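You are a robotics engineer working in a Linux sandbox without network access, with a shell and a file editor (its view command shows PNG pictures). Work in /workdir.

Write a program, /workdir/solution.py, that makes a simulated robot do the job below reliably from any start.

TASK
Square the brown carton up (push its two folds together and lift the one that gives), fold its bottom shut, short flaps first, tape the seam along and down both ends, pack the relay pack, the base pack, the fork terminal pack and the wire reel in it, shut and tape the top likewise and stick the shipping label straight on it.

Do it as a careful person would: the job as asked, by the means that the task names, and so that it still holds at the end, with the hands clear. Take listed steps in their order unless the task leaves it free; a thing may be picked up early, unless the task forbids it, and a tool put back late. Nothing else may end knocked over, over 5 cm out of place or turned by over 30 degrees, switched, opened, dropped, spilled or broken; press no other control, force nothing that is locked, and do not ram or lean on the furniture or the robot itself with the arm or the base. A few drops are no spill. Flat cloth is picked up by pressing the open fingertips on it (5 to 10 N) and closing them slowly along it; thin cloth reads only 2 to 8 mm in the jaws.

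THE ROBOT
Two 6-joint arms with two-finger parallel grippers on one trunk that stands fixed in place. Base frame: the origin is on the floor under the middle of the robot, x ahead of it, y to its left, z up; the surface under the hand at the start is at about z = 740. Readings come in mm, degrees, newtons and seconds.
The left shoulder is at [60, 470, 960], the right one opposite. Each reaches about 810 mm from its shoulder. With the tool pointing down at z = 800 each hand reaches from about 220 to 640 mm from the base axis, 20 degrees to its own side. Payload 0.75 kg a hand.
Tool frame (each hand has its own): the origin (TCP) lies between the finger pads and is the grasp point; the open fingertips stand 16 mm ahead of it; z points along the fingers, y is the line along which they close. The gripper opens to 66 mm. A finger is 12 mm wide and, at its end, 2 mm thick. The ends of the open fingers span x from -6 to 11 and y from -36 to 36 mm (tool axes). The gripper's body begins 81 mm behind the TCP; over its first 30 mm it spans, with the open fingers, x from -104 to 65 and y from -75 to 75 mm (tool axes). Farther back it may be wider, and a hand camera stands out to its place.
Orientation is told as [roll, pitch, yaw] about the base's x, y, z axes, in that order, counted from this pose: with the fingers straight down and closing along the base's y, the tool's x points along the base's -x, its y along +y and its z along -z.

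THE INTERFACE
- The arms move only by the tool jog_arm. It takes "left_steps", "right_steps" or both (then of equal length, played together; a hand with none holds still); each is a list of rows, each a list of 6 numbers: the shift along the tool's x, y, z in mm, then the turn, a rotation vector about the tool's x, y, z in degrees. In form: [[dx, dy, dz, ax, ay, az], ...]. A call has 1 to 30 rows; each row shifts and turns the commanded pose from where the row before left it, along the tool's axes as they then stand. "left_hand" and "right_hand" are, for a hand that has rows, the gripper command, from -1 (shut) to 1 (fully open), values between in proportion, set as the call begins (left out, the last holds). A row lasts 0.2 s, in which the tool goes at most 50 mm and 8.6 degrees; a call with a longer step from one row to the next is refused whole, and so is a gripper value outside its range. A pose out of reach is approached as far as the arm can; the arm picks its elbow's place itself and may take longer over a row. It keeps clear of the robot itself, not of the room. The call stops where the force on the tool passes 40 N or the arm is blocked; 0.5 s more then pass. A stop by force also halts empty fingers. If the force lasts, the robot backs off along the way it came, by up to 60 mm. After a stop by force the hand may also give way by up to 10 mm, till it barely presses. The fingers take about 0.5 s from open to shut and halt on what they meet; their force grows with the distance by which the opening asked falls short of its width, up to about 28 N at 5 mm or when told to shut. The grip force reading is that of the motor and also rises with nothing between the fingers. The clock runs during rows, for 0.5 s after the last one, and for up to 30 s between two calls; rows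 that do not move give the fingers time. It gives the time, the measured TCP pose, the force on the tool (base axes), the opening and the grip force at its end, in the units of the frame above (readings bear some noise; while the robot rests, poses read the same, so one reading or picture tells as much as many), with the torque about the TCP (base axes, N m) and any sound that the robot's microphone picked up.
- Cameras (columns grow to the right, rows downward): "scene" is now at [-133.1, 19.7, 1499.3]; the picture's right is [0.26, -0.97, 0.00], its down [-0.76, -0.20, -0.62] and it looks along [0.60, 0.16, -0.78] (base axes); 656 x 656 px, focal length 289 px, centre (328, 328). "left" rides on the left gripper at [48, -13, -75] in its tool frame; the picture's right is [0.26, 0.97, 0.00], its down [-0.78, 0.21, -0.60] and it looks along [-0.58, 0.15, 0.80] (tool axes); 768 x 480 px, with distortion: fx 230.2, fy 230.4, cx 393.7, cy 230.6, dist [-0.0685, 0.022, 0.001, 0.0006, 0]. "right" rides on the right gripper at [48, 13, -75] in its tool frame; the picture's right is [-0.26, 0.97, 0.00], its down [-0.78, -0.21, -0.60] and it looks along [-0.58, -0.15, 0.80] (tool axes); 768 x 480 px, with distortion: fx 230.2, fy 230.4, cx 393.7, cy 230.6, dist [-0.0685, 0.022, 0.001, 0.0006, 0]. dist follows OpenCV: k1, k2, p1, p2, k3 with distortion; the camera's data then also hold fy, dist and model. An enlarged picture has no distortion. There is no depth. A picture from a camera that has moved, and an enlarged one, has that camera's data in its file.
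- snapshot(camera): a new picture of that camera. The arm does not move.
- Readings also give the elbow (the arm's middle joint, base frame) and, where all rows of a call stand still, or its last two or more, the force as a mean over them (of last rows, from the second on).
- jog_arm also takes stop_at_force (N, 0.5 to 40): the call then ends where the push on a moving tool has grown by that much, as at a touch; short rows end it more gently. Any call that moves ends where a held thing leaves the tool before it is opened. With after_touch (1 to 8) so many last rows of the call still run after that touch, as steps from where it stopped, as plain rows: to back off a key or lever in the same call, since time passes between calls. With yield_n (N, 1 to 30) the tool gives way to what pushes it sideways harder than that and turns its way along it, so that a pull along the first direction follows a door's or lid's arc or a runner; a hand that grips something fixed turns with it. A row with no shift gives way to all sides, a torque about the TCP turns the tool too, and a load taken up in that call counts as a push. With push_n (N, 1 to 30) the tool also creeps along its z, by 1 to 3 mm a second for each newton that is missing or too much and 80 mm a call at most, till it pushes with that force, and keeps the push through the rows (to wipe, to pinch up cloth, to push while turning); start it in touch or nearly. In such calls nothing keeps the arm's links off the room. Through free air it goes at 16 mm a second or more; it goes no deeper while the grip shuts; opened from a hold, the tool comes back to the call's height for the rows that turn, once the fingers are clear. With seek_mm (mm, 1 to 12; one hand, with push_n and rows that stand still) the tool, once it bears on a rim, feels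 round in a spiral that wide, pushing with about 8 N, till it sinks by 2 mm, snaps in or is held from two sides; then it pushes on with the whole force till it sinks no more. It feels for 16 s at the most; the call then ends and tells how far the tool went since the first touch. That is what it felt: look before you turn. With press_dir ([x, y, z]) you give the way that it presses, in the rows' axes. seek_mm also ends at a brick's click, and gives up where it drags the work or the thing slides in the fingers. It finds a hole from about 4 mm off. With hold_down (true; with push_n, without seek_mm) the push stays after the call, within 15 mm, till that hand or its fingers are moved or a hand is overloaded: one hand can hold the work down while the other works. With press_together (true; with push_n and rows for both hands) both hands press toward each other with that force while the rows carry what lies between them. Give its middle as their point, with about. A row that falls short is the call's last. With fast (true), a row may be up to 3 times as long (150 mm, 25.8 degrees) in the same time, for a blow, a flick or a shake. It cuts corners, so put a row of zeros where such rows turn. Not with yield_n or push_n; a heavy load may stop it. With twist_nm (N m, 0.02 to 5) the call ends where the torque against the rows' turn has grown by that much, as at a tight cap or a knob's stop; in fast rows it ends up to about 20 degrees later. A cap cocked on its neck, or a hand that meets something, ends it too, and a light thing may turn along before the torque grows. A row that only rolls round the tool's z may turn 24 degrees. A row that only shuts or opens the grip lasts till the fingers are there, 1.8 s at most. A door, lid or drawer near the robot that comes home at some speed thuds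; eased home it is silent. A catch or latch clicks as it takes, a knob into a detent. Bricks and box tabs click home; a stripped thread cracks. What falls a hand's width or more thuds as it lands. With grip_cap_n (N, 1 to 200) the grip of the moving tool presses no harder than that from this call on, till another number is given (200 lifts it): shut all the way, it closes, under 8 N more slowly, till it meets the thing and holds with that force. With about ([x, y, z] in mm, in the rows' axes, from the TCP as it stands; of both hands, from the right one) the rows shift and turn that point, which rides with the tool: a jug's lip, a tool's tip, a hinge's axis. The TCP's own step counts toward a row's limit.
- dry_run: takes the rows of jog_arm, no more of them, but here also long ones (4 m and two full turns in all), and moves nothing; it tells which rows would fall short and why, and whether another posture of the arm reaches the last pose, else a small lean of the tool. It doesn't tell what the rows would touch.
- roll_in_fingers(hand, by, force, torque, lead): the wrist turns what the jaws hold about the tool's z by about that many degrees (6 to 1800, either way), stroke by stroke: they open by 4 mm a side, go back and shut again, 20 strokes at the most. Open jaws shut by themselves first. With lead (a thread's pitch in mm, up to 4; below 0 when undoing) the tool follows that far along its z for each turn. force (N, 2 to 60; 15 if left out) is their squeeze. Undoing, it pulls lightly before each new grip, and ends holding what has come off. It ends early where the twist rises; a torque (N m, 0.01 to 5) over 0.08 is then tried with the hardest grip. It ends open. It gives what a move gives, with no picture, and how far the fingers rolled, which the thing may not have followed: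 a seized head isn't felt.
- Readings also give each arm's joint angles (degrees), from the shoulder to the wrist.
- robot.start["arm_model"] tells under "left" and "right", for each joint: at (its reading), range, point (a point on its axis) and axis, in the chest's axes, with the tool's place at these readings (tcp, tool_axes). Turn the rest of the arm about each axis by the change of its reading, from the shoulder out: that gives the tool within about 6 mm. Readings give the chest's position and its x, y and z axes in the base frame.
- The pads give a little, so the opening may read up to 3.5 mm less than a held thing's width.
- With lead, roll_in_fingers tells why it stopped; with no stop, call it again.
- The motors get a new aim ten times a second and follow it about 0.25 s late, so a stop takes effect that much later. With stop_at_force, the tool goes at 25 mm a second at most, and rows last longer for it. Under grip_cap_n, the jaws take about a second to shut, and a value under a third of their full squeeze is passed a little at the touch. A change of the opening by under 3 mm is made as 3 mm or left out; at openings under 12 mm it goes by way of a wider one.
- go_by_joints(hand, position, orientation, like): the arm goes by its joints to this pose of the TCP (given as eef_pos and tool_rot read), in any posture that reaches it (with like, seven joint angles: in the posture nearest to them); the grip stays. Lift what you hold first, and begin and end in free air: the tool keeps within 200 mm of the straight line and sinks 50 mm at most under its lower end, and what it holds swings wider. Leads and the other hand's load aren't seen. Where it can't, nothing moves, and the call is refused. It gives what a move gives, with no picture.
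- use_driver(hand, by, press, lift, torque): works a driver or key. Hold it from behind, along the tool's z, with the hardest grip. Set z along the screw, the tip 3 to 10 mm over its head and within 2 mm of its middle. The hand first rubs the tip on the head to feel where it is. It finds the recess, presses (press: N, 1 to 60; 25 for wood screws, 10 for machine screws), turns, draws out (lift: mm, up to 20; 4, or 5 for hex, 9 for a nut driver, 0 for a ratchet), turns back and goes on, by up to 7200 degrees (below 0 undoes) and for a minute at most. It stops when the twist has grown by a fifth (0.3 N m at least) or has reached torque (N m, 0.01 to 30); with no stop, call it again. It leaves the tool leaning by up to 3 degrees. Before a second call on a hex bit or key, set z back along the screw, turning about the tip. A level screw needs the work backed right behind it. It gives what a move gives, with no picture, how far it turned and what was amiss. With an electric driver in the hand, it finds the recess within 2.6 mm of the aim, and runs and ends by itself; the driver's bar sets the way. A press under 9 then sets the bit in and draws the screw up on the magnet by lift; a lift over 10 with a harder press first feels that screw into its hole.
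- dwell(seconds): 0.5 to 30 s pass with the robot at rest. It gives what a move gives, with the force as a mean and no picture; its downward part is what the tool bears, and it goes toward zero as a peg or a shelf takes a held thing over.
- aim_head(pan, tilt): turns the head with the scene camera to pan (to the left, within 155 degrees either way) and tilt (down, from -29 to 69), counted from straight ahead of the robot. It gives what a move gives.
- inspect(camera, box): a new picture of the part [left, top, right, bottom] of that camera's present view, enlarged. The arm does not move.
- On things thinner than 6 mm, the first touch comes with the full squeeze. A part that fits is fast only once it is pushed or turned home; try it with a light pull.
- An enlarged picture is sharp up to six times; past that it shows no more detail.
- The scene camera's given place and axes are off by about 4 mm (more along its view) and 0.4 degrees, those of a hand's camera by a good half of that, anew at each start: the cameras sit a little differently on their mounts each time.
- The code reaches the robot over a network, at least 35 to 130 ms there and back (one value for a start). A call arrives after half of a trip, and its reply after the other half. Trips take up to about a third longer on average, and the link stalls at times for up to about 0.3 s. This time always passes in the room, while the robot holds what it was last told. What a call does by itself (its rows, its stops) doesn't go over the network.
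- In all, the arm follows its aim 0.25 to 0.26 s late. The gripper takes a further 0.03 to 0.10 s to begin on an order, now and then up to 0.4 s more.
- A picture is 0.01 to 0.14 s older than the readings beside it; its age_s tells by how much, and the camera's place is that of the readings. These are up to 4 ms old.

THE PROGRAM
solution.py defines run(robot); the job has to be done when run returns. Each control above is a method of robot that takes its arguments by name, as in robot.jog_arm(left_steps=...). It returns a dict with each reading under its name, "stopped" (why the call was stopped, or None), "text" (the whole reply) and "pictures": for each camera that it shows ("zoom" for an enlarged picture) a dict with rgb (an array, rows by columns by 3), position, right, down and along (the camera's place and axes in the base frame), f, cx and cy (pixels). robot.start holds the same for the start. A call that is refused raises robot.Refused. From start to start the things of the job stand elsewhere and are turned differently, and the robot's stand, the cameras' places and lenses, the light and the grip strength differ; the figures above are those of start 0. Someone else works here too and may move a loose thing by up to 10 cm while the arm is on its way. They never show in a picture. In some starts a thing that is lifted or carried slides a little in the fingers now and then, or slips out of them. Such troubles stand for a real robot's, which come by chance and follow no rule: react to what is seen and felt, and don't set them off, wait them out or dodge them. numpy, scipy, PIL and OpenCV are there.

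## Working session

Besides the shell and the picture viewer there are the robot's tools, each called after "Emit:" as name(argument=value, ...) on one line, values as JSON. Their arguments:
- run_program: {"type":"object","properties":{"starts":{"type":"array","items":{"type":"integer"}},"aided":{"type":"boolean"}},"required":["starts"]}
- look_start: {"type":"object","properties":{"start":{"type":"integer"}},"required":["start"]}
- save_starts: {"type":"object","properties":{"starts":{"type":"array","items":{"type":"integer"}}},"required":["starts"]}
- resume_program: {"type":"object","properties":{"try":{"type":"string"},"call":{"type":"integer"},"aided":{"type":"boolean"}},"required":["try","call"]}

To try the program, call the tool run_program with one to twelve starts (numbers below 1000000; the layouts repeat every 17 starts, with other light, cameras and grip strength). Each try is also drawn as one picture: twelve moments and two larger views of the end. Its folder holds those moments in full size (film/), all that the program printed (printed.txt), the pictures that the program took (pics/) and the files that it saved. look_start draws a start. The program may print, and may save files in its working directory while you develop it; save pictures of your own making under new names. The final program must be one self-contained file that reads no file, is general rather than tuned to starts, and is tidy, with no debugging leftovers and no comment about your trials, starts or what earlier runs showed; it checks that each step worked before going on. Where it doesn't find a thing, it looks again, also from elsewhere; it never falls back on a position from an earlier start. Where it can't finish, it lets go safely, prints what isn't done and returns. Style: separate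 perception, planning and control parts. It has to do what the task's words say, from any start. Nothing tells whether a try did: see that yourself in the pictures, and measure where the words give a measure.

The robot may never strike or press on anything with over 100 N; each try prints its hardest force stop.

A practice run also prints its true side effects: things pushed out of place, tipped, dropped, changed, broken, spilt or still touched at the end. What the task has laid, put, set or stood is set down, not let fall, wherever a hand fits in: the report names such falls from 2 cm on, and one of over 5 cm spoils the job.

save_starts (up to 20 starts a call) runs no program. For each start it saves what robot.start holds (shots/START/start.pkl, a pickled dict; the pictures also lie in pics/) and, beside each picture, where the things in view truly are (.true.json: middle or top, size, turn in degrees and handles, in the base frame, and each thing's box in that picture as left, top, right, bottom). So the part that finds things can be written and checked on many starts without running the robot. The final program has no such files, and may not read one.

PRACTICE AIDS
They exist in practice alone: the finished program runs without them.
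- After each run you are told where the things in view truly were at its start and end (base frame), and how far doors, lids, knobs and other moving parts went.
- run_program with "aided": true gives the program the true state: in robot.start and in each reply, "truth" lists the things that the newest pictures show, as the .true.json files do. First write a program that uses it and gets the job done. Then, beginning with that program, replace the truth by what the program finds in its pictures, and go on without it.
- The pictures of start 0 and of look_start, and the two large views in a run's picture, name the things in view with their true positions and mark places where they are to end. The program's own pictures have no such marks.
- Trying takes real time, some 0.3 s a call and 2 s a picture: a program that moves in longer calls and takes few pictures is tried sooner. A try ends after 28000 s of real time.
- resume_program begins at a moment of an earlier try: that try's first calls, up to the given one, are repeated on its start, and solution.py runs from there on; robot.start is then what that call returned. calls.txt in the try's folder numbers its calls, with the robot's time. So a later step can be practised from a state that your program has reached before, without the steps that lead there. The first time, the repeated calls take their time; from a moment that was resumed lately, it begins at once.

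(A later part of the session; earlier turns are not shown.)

View /workdir/v/a.png

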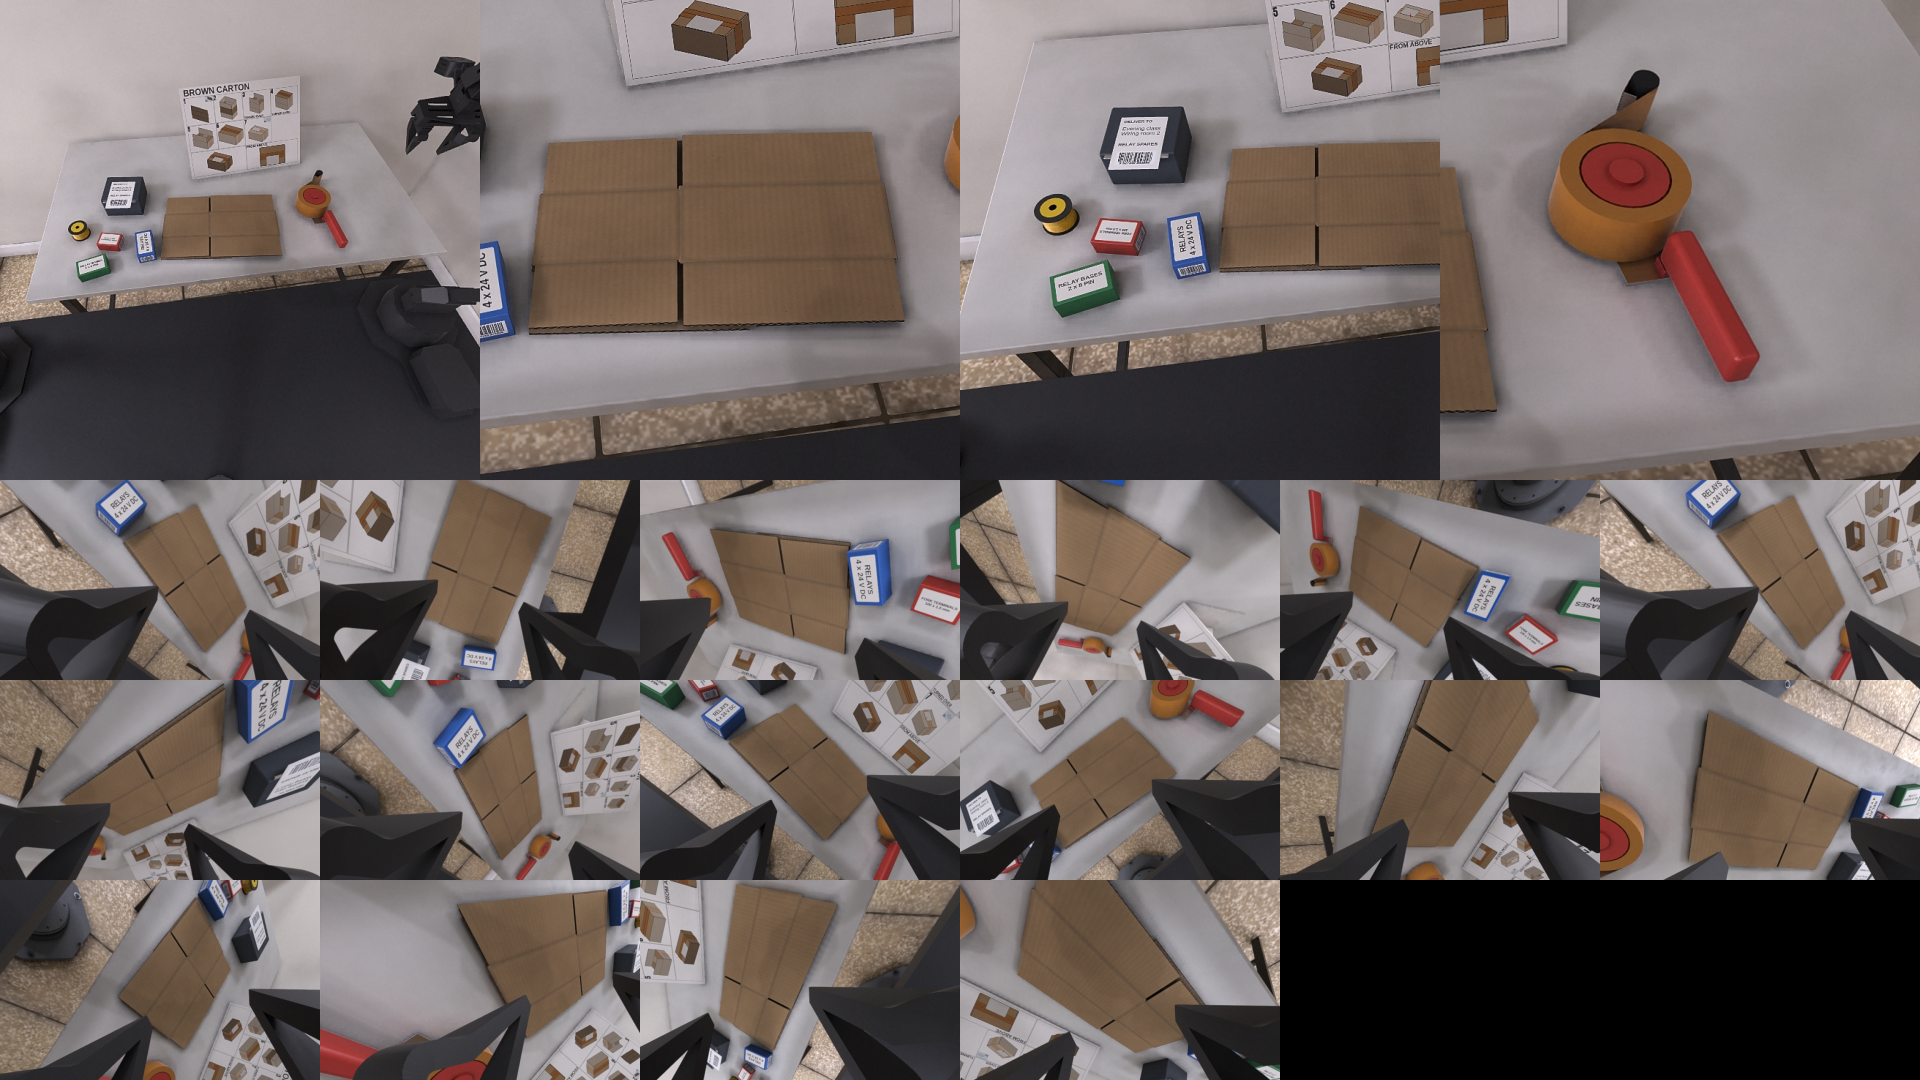

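```bash
cd /workdir && ls && ls src dev && wc -l src/*.py && cat src/10_geometry.py src/20_models.py
```

```text
dev
pics
runs
shots
solution.py
src
start0
v
dev:
__pycache__
build.py
fit0.py
fit1.py
g1.py
g2.py
k.py
lib.py
m.py
sol.py
t.py
tp.py

src:
10_geometry.py
20_models.py
30_perception.py
40_planning.py
50_control.py
  200 src/10_geometry.py
   50 src/20_models.py
   30 src/30_perception.py
  136 src/40_planning.py
  197 src/50_control.py
  613 total
"""Squares up a flat carton, shuts and tapes its bottom, packs it, shuts and tapes its top and labels it.

Lengths are in mm, angles in degrees, forces in N. Poses are 4 x 4 matrices in the base frame;
the pose of a hand is that of the point between its fingertips, with the tool's axes.
"""
import itertools
import math
from collections import namedtuple

import cv2
import numpy as np
from scipy.spatial.transform import Rotation

# ----------------------------------------------------------------------------------------------
# Geometry
# ----------------------------------------------------------------------------------------------

X, Y, Z = np.eye(3)


def sin(angle):
    return math.sin(math.radians(angle))


def cos(angle):
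    return math.cos(math.radians(angle))


def bearing(y, x):
    return math.degrees(math.atan2(y, x))


def wrap(angle, period=360):
    return (angle + period / 2) % period - period / 2


def length(vector):
    return float(np.linalg.norm(vector))


def unit(vector):
    return np.asarray(vector, float) / length(vector)


def shift(x=0, y=0, z=0):
    return np.array([[1, 0, 0, x], [0, 1, 0, y], [0, 0, 1, z], [0, 0, 0, 1]], float)


def rx(angle):
    c, s = cos(angle), sin(angle)
    return np.array([[1, 0, 0, 0], [0, c, -s, 0], [0, s, c, 0], [0, 0, 0, 1]])


def ry(angle):
    c, s = cos(angle), sin(angle)
    return np.array([[c, 0, s, 0], [0, 1, 0, 0], [-s, 0, c, 0], [0, 0, 0, 1]])


def rz(angle):
    c, s = cos(angle), sin(angle)
    return np.array([[c, -s, 0, 0], [s, c, 0, 0], [0, 0, 1, 0], [0, 0, 0, 1]])


def make_pose(position, axes):
    pose = shift(*position)
    pose[:3, :3] = axes
    return pose


def from_step(step):
    """The pose that a shift and a rotation vector stand for."""
    return make_pose(step[:3], cv2.Rodrigues(np.radians(np.asarray(step[3:], float)))[0])


def step_between(start, end):
    """The shift and rotation vector, in the axes of one pose, that lead to another."""
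    change = inverse(start) @ end
    return np.r_[change[:3, 3], Rotation.from_matrix(change[:3, :3]).as_rotvec(degrees=True)]


def inverse(pose):
    return make_pose(-pose[:3, :3].T @ pose[:3, 3], pose[:3, :3].T)


def blend(start, end, share):
    return start @ from_step(step_between(start, end) * share)


def place(pose, points):
    return np.asarray(points, float) @ pose[:3, :3].T + pose[:3, 3]


def yaw_of(pose):
    return bearing(pose[1, 0], pose[0, 0])


def pointing(position, along, camera_side):
    """A hand pose whose fingers point along one direction, with its camera toward another."""
    z = unit(along)
    x = unit(np.asarray(camera_side, float) - z * np.dot(camera_side, z))
    return make_pose(position, np.column_stack([x, np.cross(z, x), z]))


def block(xs, ys, zs):
    return np.array(list(itertools.product(xs, ys, zs)), float)


def drum(x, y, radius, zs, sides=24):
    turns = np.arange(sides) * 360 / sides
    return np.array([(x + radius * cos(a), y + radius * sin(a), z) for z in zs for a in turns])


def shape_of(*bodies):
    """Stacks convex bodies, each given by its corners, into one array."""
    most = max(len(body) for body in bodies)
    return np.array([np.resize(body, (most, 3)) for body in bodies])


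# ----------------------------------------------------------------------------------------------
# Arm kinematics
# ----------------------------------------------------------------------------------------------

SIDE = {"left": 1, "right": -1}
SHOULDER = {hand: np.array([60.0, 470 * side, 960]) for hand, side in SIDE.items()}
JOINT_SIGN = {"left": np.array([-1, 1, 1, -1, 1, -1]), "right": np.ones(6)}
JOINT_LOW = np.array([-175, -104, 2, -175, -105, -175])
JOINT_HIGH = np.array([175, 70, 178, 175, 126, 175])
ELBOW_OFFSET, UPPER_ARM, FOREARM, HAND_LENGTH = 59.55, 300, 300, 215.8
TIPS_FROM_TCP = shift(z=16)
REACH = 588


def joint_frames(hand, joints):
    q = joints * JOINT_SIGN[hand]
    links = [shift(*SHOULDER[hand]) @ rz(q[0]), ry(q[1]), shift(ELBOW_OFFSET, 0, UPPER_ARM) @ ry(q[2]),
             shift(z=FOREARM) @ rz(q[3]), ry(q[4]), shift(z=HAND_LENGTH) @ rz(q[5])]
    return list(itertools.accumulate(links, np.matmul))


def hand_pose(hand, joints):
    return joint_frames(hand, joints)[-1]


def lever_arms(hand, joints, point):
    """For each joint, the motion of a point of the hand in m per radian."""
    frames = joint_frames(hand, joints)
    point = place(frames[-1], point)
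    axes = [frame[:3, axis] for frame, axis in zip(frames, (2, 1, 1, 2, 1, 2))]
    return np.cross(axes, [point - frame[:3, 3] for frame in frames]) * JOINT_SIGN[hand][:, None] / 1000


def wrist_from_shoulder(hand, pose):
    return pose[:3, 3] - HAND_LENGTH * pose[:3, 2] - SHOULDER[hand]


def spare_reach(hand, pose):
    return REACH - length(wrist_from_shoulder(hand, pose))


def within_reach(hand, pose):
    """The pose, leaned about its fingertips toward the shoulder as far as is needed to reach it."""
    if spare_reach(hand, pose) >= 0:
        return pose
    tips = pose[:3, 3] - SHOULDER[hand]
    allowed = (tips @ tips + HAND_LENGTH ** 2 - REACH ** 2) / (2 * HAND_LENGTH * length(tips))
    if allowed > 1:
        raise Setback(f"a place is beyond the reach of the {hand} hand")
    local = pose[:3, :3].T @ unit(tips)
    lean = math.degrees(math.acos(local[2]) - math.acos(allowed))
    return pose @ from_step(np.r_[0, 0, 0, unit(np.cross(Z, local)) * lean])


def postures(hand, pose):
    """The two sets of joint angles that reach a pose, with the wrist bent either way."""
    pose = within_reach(hand, pose)
    wrist = wrist_from_shoulder(hand, pose)
    upper, kink = math.hypot(ELBOW_OFFSET, UPPER_ARM), bearing(ELBOW_OFFSET, UPPER_ARM)
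    bend = math.degrees(math.acos((wrist @ wrist - upper ** 2 - FOREARM ** 2) / (2 * upper * FOREARM)))
    waist = bearing(wrist[1], wrist[0])
    shoulder = (bearing(length(wrist[:2]), wrist[2]) - kink
                - bearing(FOREARM * sin(bend), upper + FOREARM * cos(bend)))
    rest = (rz(waist) @ ry(shoulder + bend + kink)).T @ pose
    pitch = math.degrees(math.acos(min(1, max(-1, rest[2, 2]))))
    return [JOINT_SIGN[hand] * (waist, shoulder, bend + kink, bearing(s * rest[1, 2], s * rest[0, 2]),
                                s * pitch, bearing(s * rest[2, 1], -s * rest[2, 0])) for s in (1, -1)]


def nearest_posture(hand, pose, joints):
    changes = [wrap(posture - joints) for posture in postures(hand, pose)]
    return joints + min(changes, key=length)


def joint_margin(joints):
    return min(np.min(joints - JOINT_LOW), np.min(JOINT_HIGH - joints))


class Setback(Exception):
    """A step did not go as planned."""


# ----------------------------------------------------------------------------------------------
# What the things look like
# ----------------------------------------------------------------------------------------------

TABLE = 740
HALF_LENGTH, HALF_WIDTH, HALF_HEIGHT, FLAP, CARD = 110, 75, 50.7, 75, 3
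SHORT_HINGE_DROP = 3.5
OPEN, SHUT = (0, 0, 0, 0), (90, 90, 90, 90)


def on_table(x, y, yaw, height=0):
    return shift(x, y, TABLE + height) @ rz(yaw)


def carton_shape(corner=90, upper=OPEN, lower=OPEN):
    """Walls and flaps about the carton's middle. Flap angles, inward, are for the +x, +y, -x and -y sides."""
    across = HALF_WIDTH * np.array([cos(corner), sin(corner), 0])
    bodies = []
    for index in range(4):
        is_long = index % 2
        half = HALF_LENGTH if is_long else HALF_WIDTH
        wall = rz(180 * (index // 2)) @ (shift(*across) @ rz(90) if is_long
                                         else shift(HALF_LENGTH) @ rz(corner - 90)) @ shift(CARD / 2)
        faces = (-CARD / 2, CARD / 2)
        hinge = HALF_HEIGHT - (0 if is_long else SHORT_HINGE_DROP)
        flap = block(faces, (3 - half, half - 3), (0, FLAP))
        bodies.append(place(wall, block(faces, (-half, half), (-hinge, hinge))))
        bodies.append(place(wall @ shift(z=hinge) @ ry(-upper[index]), flap))
        bodies.append(place(wall @ rx(180) @ shift(z=hinge) @ ry(-lower[index]), flap))
    return np.array(bodies)


def sleeve_middle(rise):
    """The middle of a lying carton, from the middle of its lowest wall; its z points to the bottom flaps."""
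    return make_pose((0, -HALF_WIDTH * cos(rise), CARD + HALF_WIDTH * sin(rise)), np.column_stack([-Y, Z, -X]))


def sleeve_shape(rise):
    """The carton lying on a long wall, with its short walls risen from the flat by an angle."""
    return place(sleeve_middle(rise), carton_shape(rise))


FLAT_RISE = 2
FLAT_CARTON = sleeve_shape(FLAT_RISE)

HAND_BODY = np.vstack([block((-6, 11), (-36, 36), (0,)), block((-25, 25), (-75, 75), (-97, -127)),
                       block((-104,), (-22, 22), (-106, -151)), block((65,), (-20, 20), (-97,)),
                       block((-35, 35), (-35, 35), (-250,))])
```

```bash
cd /workdir && cat src/30_perception.py src/40_planning.py src/50_control.py && cat solution.py && cat dev/build.py
```

```text
# ----------------------------------------------------------------------------------------------
# Perception
# ----------------------------------------------------------------------------------------------

class View:
    """A picture without distortion, with its camera's pose and its colours freed of their cast."""

    def __init__(self, picture, camera, cast=None):
        self.camera = camera
        self.focal = picture["f"]
        self.centre = np.array([picture["cx"], picture["cy"]]) - 0.5
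        self.rgb = np.asarray(picture["rgb"])
        self.cast = np.ones(3) if cast is None else cast

    def pixels(self, points, camera=None):
        local = place(inverse(self.camera if camera is None else camera), points)
        return local[..., :2] / np.maximum(local[..., 2:], 5) * self.focal + self.centre

    def points(self, pixels, height):
        """Where the rays through pixels meet a level plane."""
        rays = (np.asarray(pixels, float) - self.centre) / self.focal
        rays = np.concatenate([rays, np.ones_like(rays[..., :1])], -1) @ self.camera[:3, :3].T
        return self.camera[:3, 3] + rays * (height - self.camera[2, 3]) / rays[..., 2:]


def camera_pose(picture):
    left, _, right = np.linalg.svd(np.column_stack([picture["right"], picture["down"], picture["along"]]))
    return make_pose(picture["position"], left @ right)


# ----------------------------------------------------------------------------------------------
# Planning: motion
# ----------------------------------------------------------------------------------------------

Press = namedtuple("Press", "pose force")


def pose_of(waypoint):
    return waypoint.pose if isinstance(waypoint, Press) else waypoint


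def force_of(waypoint):
    return np.asarray(waypoint.force, float) if isinstance(waypoint, Press) else np.zeros(3)


def lowest_point(pose):
    return place(pose, HAND_BODY)[:, 2].min()


def raised(pose, height):
    return shift(z=max(0, height - lowest_point(pose))) @ pose


def rows_needed(start, end, speed, turn):
    step = step_between(start, end)
    return max(1, math.ceil(length(step[:3]) / speed), math.ceil(length(step[3:]) / turn))


def padded(paths):
    most = max(map(len, paths.values()))
    return {hand: list(path) + [path[-1]] * (most - len(path)) for hand, path in paths.items()}


def smoothed(tracks):
    """Splits rows in which a joint goes far, eases into the end and drops the starting point."""
    result = {hand: [] for hand in tracks}
    count = max(map(len, tracks.values()))
    for row in range(1, count):
        widest = max(np.abs(track[row][0] - track[row - 1][0]).max() for track in tracks.values())
        shares = np.linspace(0, 1, math.ceil(widest / 12 + 1e-6) + 1)
        if row == count - 1:
            shares = np.insert(shares, -1, 1 - 0.3 * shares[1])
        for hand, track in tracks.items():
            result[hand] += [tuple(before + (after - before) * share
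                                   for before, after in zip(track[row - 1], track[row])) for share in shares[1:]]
    return result


def straight_tracks(starts, paths, speed):
    """Joint angles and forces, row by row, that take hands straight from waypoint to waypoint."""
    tracks = {hand: [start] for hand, start in starts.items()}
    for waypoints in zip(*padded(paths).values()):
        legs = {hand: (hand_pose(hand, tracks[hand][-1][0]), within_reach(hand, pose_of(waypoint)))
                for hand, waypoint in zip(paths, waypoints)}
        forces = {hand: (tracks[hand][-1][1], force_of(waypoint)) for hand, waypoint in zip(paths, waypoints)}
        rows = max(*(rows_needed(*leg, speed, min(7, 2 + speed / 3)) for leg in legs.values()),
                   *(math.ceil(length(after - before) / 3) for before, after in forces.values()))
        for hand, share in itertools.product(paths, np.arange(1, rows + 1) / rows):
            joints = nearest_posture(hand, blend(*legs[hand], share), tracks[hand][-1][0])
            if joint_margin(joints) < min(5, joint_margin(starts[hand][0])):
                raise Setback(f"a joint of the {hand} arm would reach its end")
            tracks[hand].append((joints, forces[hand][0] * (1 - share) + forces[hand][1] * share))
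    return smoothed(tracks)


def joint_tracks(routes):
    """Joint angles, row by row, along routes that are straight in the joints."""
    tracks = {}
    for hand, route in routes.items():
        track = [route[0]] * 2
        for start, end in itertools.pairwise(route):
            rows = math.ceil(length((end - start) / (6, 7, 7, 10, 8.2, 10)))
            track += list(np.linspace(start, end, rows + 1)[1:])
        tracks[hand] = [(joints, np.zeros(3)) for joints in track]
    return smoothed(padded(tracks))


def split_long_rows(paths):
    """Divides rows that are longer than the robot allows, for all hands alike."""
    result = {hand: path[:1] for hand, path in paths.items()}
    for row in range(1, max(map(len, paths.values()))):
        parts = max(rows_needed(path[row - 1], path[row], 49, 8.5) for path in paths.values())
        for hand, path in paths.items():
            result[hand] += [blend(path[row - 1], path[row], (part + 1) / parts) for part in range(parts)]
    return result


def path_margin(hand, joints, path):
    """How near the joints come to their ends on a path that is begun in a posture."""
    margin = joint_margin(joints)
    for start, end in itertools.pairwise(map(pose_of, path)):
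        rows = rows_needed(start, end, 30, 10)
        for row in range(rows):
            joints = nearest_posture(hand, blend(start, end, (row + 1) / rows), joints)
            margin = min(margin, joint_margin(joints))
    return margin


def best_posture(hand, path):
    return max(postures(hand, pose_of(path[0])), key=lambda joints: min(15, path_margin(hand, joints, path)))


def route_by_parking(start, end):
    """A route that turns the wrist in the parked place, and bends it through straight with no other joint moving."""
    bend = start[4] if abs(start[4]) > 35 else math.copysign(35, start[4])
    turned = [np.r_[PARKED[:3], end[3], bend, end[5]]] if start[4] * end[4] < 0 else []
    return [np.r_[PARKED[:3], start[3], bend, start[5]], *turned, np.r_[PARKED[:3], end[3:]], end]


def route_between(hand, start, end, above):
    """A route in the joints that keeps the hand up."""
    heights = [lowest_point(hand_pose(hand, joints)) for joints in np.linspace(start, end, 16)]
    if min(heights) > min(above, heights[0], heights[-1]) - 10 and start[4] * end[4] > 0 and abs(end - start)[3] < 130:
        return [end]
    return route_by_parking(start, end)


def viewing_postures(hand, mount, target, count):
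    """Postures, as unlike each other as may be, in which a hand's camera sees a point past the fingers."""
    sight = mount[:3, :3] @ (0, -sin(20), cos(20))
    eye = inverse(pointing(mount[:3, 3], sight, X))
    options = []
    for x, y, z, roll in itertools.product((220, 330, 440), (20, 170, 320), (1000, 1130), range(0, 360, 30)):
        position = np.array([x, y * SIDE[hand], z])
        pose = pointing(position, target - position, -X) @ rz(roll) @ eye
        body = place(pose, HAND_BODY)
        if 10 < spare_reach(hand, pose) < 300 and body[:, 2].min() > 900 and body[:, 0].max() < 540:
            options += [joints for joints in postures(hand, pose)
                        if joint_margin(joints) > 15 and abs(joints[4]) > 20 and 290 < length(target - position) < 620]
    chosen = [min(options, key=lambda joints: length(joints - PARKED))]
    weights = np.array([3, 2, 2, 1, 1, 1])
    while len(chosen) < count:
        chosen.append(max(options, key=lambda joints: min(length((joints - other) * weights) for other in chosen)))
    return sorted(chosen, key=lambda joints: (joints[4] < 0, joints[3]))


# ----------------------------------------------------------------------------------------------
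# Control
# ----------------------------------------------------------------------------------------------

FRICTION_LAG = np.array([0.28, 0.55, 0.47, 0.2, 0.13, 0.25])
JOINT_YIELD = np.degrees(1 / np.array([60, 250, 220, 25, 37, 12]))
PARKED = np.array([-8.0, -25, 105, 0, 85, 0])
FAST, BRISK, SLOW, CREEP = 35, 18, 8, 4


class Arm:
    """What is known of one arm: where it is meant to be, what it was told, and how its readings err."""

    def __init__(self, hand, reading):
        self.hand = hand
        self.offset = np.zeros(6)
        self.trim = np.zeros(6)
        self.contact = np.zeros(3)
        self.in_step = True
        self.update(reading)
        self.adopt_reading()

    def update(self, reading):
        turn = Rotation.from_euler("xyz", reading[f"{self.hand}_tool_rot"], degrees=True).as_matrix()
        self.tcp = make_pose(reading[f"{self.hand}_eef_pos"], turn) @ ry(180)
        self.read_joints = np.delete(reading[f"{self.hand}_joint angles"], 2)
        self.opening = reading[f"{self.hand}_opening"]

    def adopt_reading(self):
        self.goal, self.force, self.sent = self.joints, np.zeros(3), self.tcp

    @property
    def joints(self):
        return self.read_joints + self.offset

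    @property
    def pose(self):
        return hand_pose(self.hand, self.joints)

    @property
    def aim(self):
        return hand_pose(self.hand, self.goal)

    def command(self, joints, force, direction):
        """The TCP pose to ask for, so that the soft joints get to their angles and press with a force."""
        give = JOINT_YIELD * (lever_arms(self.hand, joints, self.contact) @ force)
        asked = joints - self.offset + self.trim + give + FRICTION_LAG * direction
        return hand_pose(self.hand, asked) @ inverse(TIPS_FROM_TCP)

    def commands(self, track, start):
        """The TCP poses for a track of joint angles and forces, ending at rest."""
        poses, direction = [], np.zeros(6)
        for joints, force in track:
            direction = np.clip(direction + (joints - start) / 0.12, -1, 1)
            poses.append(self.command(joints, force, direction))
            start = joints
        return poses + [poses[-1], self.command(*track[-1], 0)]


class Robot:
    """Moves the hands to true poses and takes pictures with true camera poses."""

    def __init__(self, link):
        self.link = link
        self.arms = {hand: Arm(hand, link.start) for hand in SIDE}
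        self.lenses = {}
        self.mounts = {}

    def call(self, tool, **arguments):
        reply = getattr(self.link, tool)(**arguments)
        if "left_eef_pos" in reply:
            for arm in self.arms.values():
                arm.update(reply)
        return reply

    def wait(self, seconds):
        self.call("dwell", seconds=seconds)

    def start_cameras(self):
        self.call("aim_head", pan=-8, tilt=54)
        for name in ("scene", "left", "right"):
            picture = self.call("snapshot", camera=name)["pictures"][name]
            carrier = self.arms[name].tcp @ TIPS_FROM_TCP if name in SIDE else np.eye(4)
            self.mounts[name] = inverse(carrier) @ camera_pose(picture)
            self.lenses[name] = View(picture, np.eye(4))

    def look(self, name, points):
        """An enlarged view, by one camera, of the region that some points span."""
        camera = (self.arms[name].pose if name in SIDE else np.eye(4)) @ self.mounts[name]
        lens = self.lenses[name]
        pixels = lens.pixels(np.reshape(points, (-1, 3)), camera)
        size = np.array(lens.rgb.shape[1::-1])
        low = np.clip(pixels.min(0), 0, size - 60)
        high = np.clip(pixels.max(0), low + 60, size)
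        reply = self.call("inspect", camera=name, box=[int(edge) for edge in (*low, *high)])
        return View(reply["pictures"]["zoom"], camera, lens.cast)

    def follow(self, tracks, grip=None, starts=None, **options):
        """Plays tracks of equal length and returns what was heard on the way."""
        poses = {}
        for hand, track in tracks.items():
            arm = self.arms[hand]
            poses[hand] = [arm.sent] + arm.commands(track, starts[hand] if starts else arm.goal)
        poses = split_long_rows(poses)
        for hand, width in (grip or {}).items():
            options[f"{hand}_hand"] = width / 33 - 1
        heard = ""
        for first in range(0, max(map(len, poses.values())) - 1, 30):
            parts = {hand: path[first:first + 31] for hand, path in poses.items()}
            rows = {f"{hand}_steps": [step_between(*pair).tolist() for pair in itertools.pairwise(part)]
                    for hand, part in parts.items()}
            reply = self.call("jog_arm", **rows, **options)
            for hand, part in parts.items():
                self.arms[hand].sent = part[-1]
            self.check_reply(reply, tracks)
            heard += "".join(line for line in reply["text"].splitlines() if line.startswith("heard"))
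        for hand, track in tracks.items():
            self.arms[hand].goal, self.arms[hand].force = track[-1]
        return heard

    def check_reply(self, reply, moved):
        if reply["stopped"]:
            for arm in self.arms.values():
                arm.adopt_reading()
            raise Setback("a hand met something in its way")
        if "out of reach" in reply["text"]:
            for hand in moved:
                self.arms[hand].adopt_reading()
                self.arms[hand].in_step = False
            raise Setback("a hand fell short of its way")

    def move(self, paths, speed=BRISK, grip=None):
        """Moves hands together in straight lines through their waypoints, by `speed` mm a row."""
        starts = {hand: (self.arms[hand].goal, self.arms[hand].force) for hand in paths}
        return self.follow(straight_tracks(starts, paths, speed), grip)

    def swing(self, routes, grip=None):
        """Moves hands together through sets of joint angles."""
        routes = {hand: [self.arms[hand].goal, *route] for hand, route in routes.items()}
        self.follow(joint_tracks(routes), grip)
        for hand in routes:
            arm = self.arms[hand]
            if np.abs(arm.joints - arm.goal).max() > 60:
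                self.go_by_joints(hand)

    def go_by_joints(self, hand):
        """Brings the robot's own posture and commanded pose back in step with the goal."""
        arm = self.arms[hand]
        tcp = arm.command(arm.goal, np.zeros(3), 0)
        turn = Rotation.from_matrix((tcp @ ry(180))[:3, :3]).as_euler("xyz", degrees=True)
        try:
            self.call("go_by_joints", hand=hand, position=tcp[:3, 3].tolist(), orientation=turn.tolist(),
                      like=np.insert(arm.goal - arm.offset, 2, 0).tolist())
        except self.link.Refused as refusal:
            arm.adopt_reading()
            raise Setback(f"the {hand} arm cannot take up its posture") from refusal
        arm.sent, arm.in_step = tcp, True

    def settle(self, *hands, tolerance=1.5):
        """Trims away what free hands have fallen short by."""
        for _ in range(4):
            arms = [self.arms[hand] for hand in hands]
            arms = [arm for arm in arms
                    if length(place(arm.pose, arm.contact) - place(arm.aim, arm.contact)) > tolerance]
            if not arms:
                return
            for arm in arms:
                arm.trim = np.clip(arm.trim + 0.7 * (arm.goal - arm.joints), -3, 3)
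            self.follow({arm.hand: [(arm.goal, arm.force)] for arm in arms},
                        starts={arm.hand: arm.joints for arm in arms})

    def grip(self, widths, squeeze=200):
        tracks = {hand: [(self.arms[hand].goal, self.arms[hand].force)] * (2 if squeeze > 30 else 7)
                  for hand in widths}
        self.follow(tracks, widths, grip_cap_n=squeeze)

    def approach(self, paths, above, grip=None):
        """Swings hands to over the start of their paths, in postures that suit the whole of them."""
        routes = {}
        for hand, path in paths.items():
            joints = best_posture(hand, [raised(pose_of(path[0]), above), *path])
            routes[hand] = route_between(hand, self.arms[hand].goal, joints, above)
        self.swing(routes, grip)

    def lift(self, hands, above, speed=BRISK):
        self.move({hand: [raised(self.arms[hand].aim, above)] for hand in hands}, speed)

    def park(self, *hands):
        """Swings raised hands out of the scene camera's way."""
        hands = [hand for hand in hands or SIDE if length(self.arms[hand].goal - PARKED) > 0.1]
        if hands:
            self.swing({hand: route_by_parking(self.arms[hand].goal, PARKED) for hand in hands})
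        for hand in hands:
            if not self.arms[hand].in_step:
                self.go_by_joints(hand)


import sys,pickle,time; sys.path.insert(0,'/workdir/dev')
from sol import *
def run(robot):
    t0=time.time();r=Robot(robot);truth={};call=r.call
    def spy(tool,**k):
        o=call(tool,**k)
        for t in o.get('truth') or []: truth[t['name']]=t
        if tool=='go_by_joints' or 'out of reach' in o['text'] or o['stopped']: print(tool,o['text'][-200:])
        return o
    r.call=spy
    r.lift(SIDE,1000);r.park();r.start_cameras()
    D=dict(wide=r.look('scene',block((200,760),(-820,520),(740,))),truth=truth,lenses=r.lenses,mounts=r.mounts)
    t=truth['brown carton'];C=on_table(*t['centre'][:2],t['yaw']+90)
    D['flat']=r.look('scene',place(C,block((-170,170),(-300,150),(0,))))
    D['items']=r.look('scene',block((230,720),(-200,450),(740,)))
    t=truth['red tape gun'];D['gun']=r.look('scene',place(on_table(*t['centre'][:2],t['yaw']),block((-190,190),(-120,120),(0,60))))
    for h in SIDE:
        D[h]=[]
        for q in viewing_postures(h,r.mounts[h],place(C,(0,-75,0)),8):
            r.swing({h:route_between(h,r.arms[h].goal,q,900)});r.wait(.5)
            D[h].append((r.arms[h].joints,r.look(h,place(C,block((-190,190),(-330,180),(0,))))))
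        r.park(h)
    pickle.dump(D,open('D.pkl','wb'));print(time.time()-t0,D['wide'].rgb.shape,D['flat'].rgb.shape,D['left'][0][1].rgb.shape)
import glob
def build():
    s=''.join(open(f).read() for f in sorted(glob.glob('/workdir/src/[0-9]*.py')));open('/workdir/dev/sol.py','w').write(s.rstrip()+'\n')
if __name__=='__main__': build()
```

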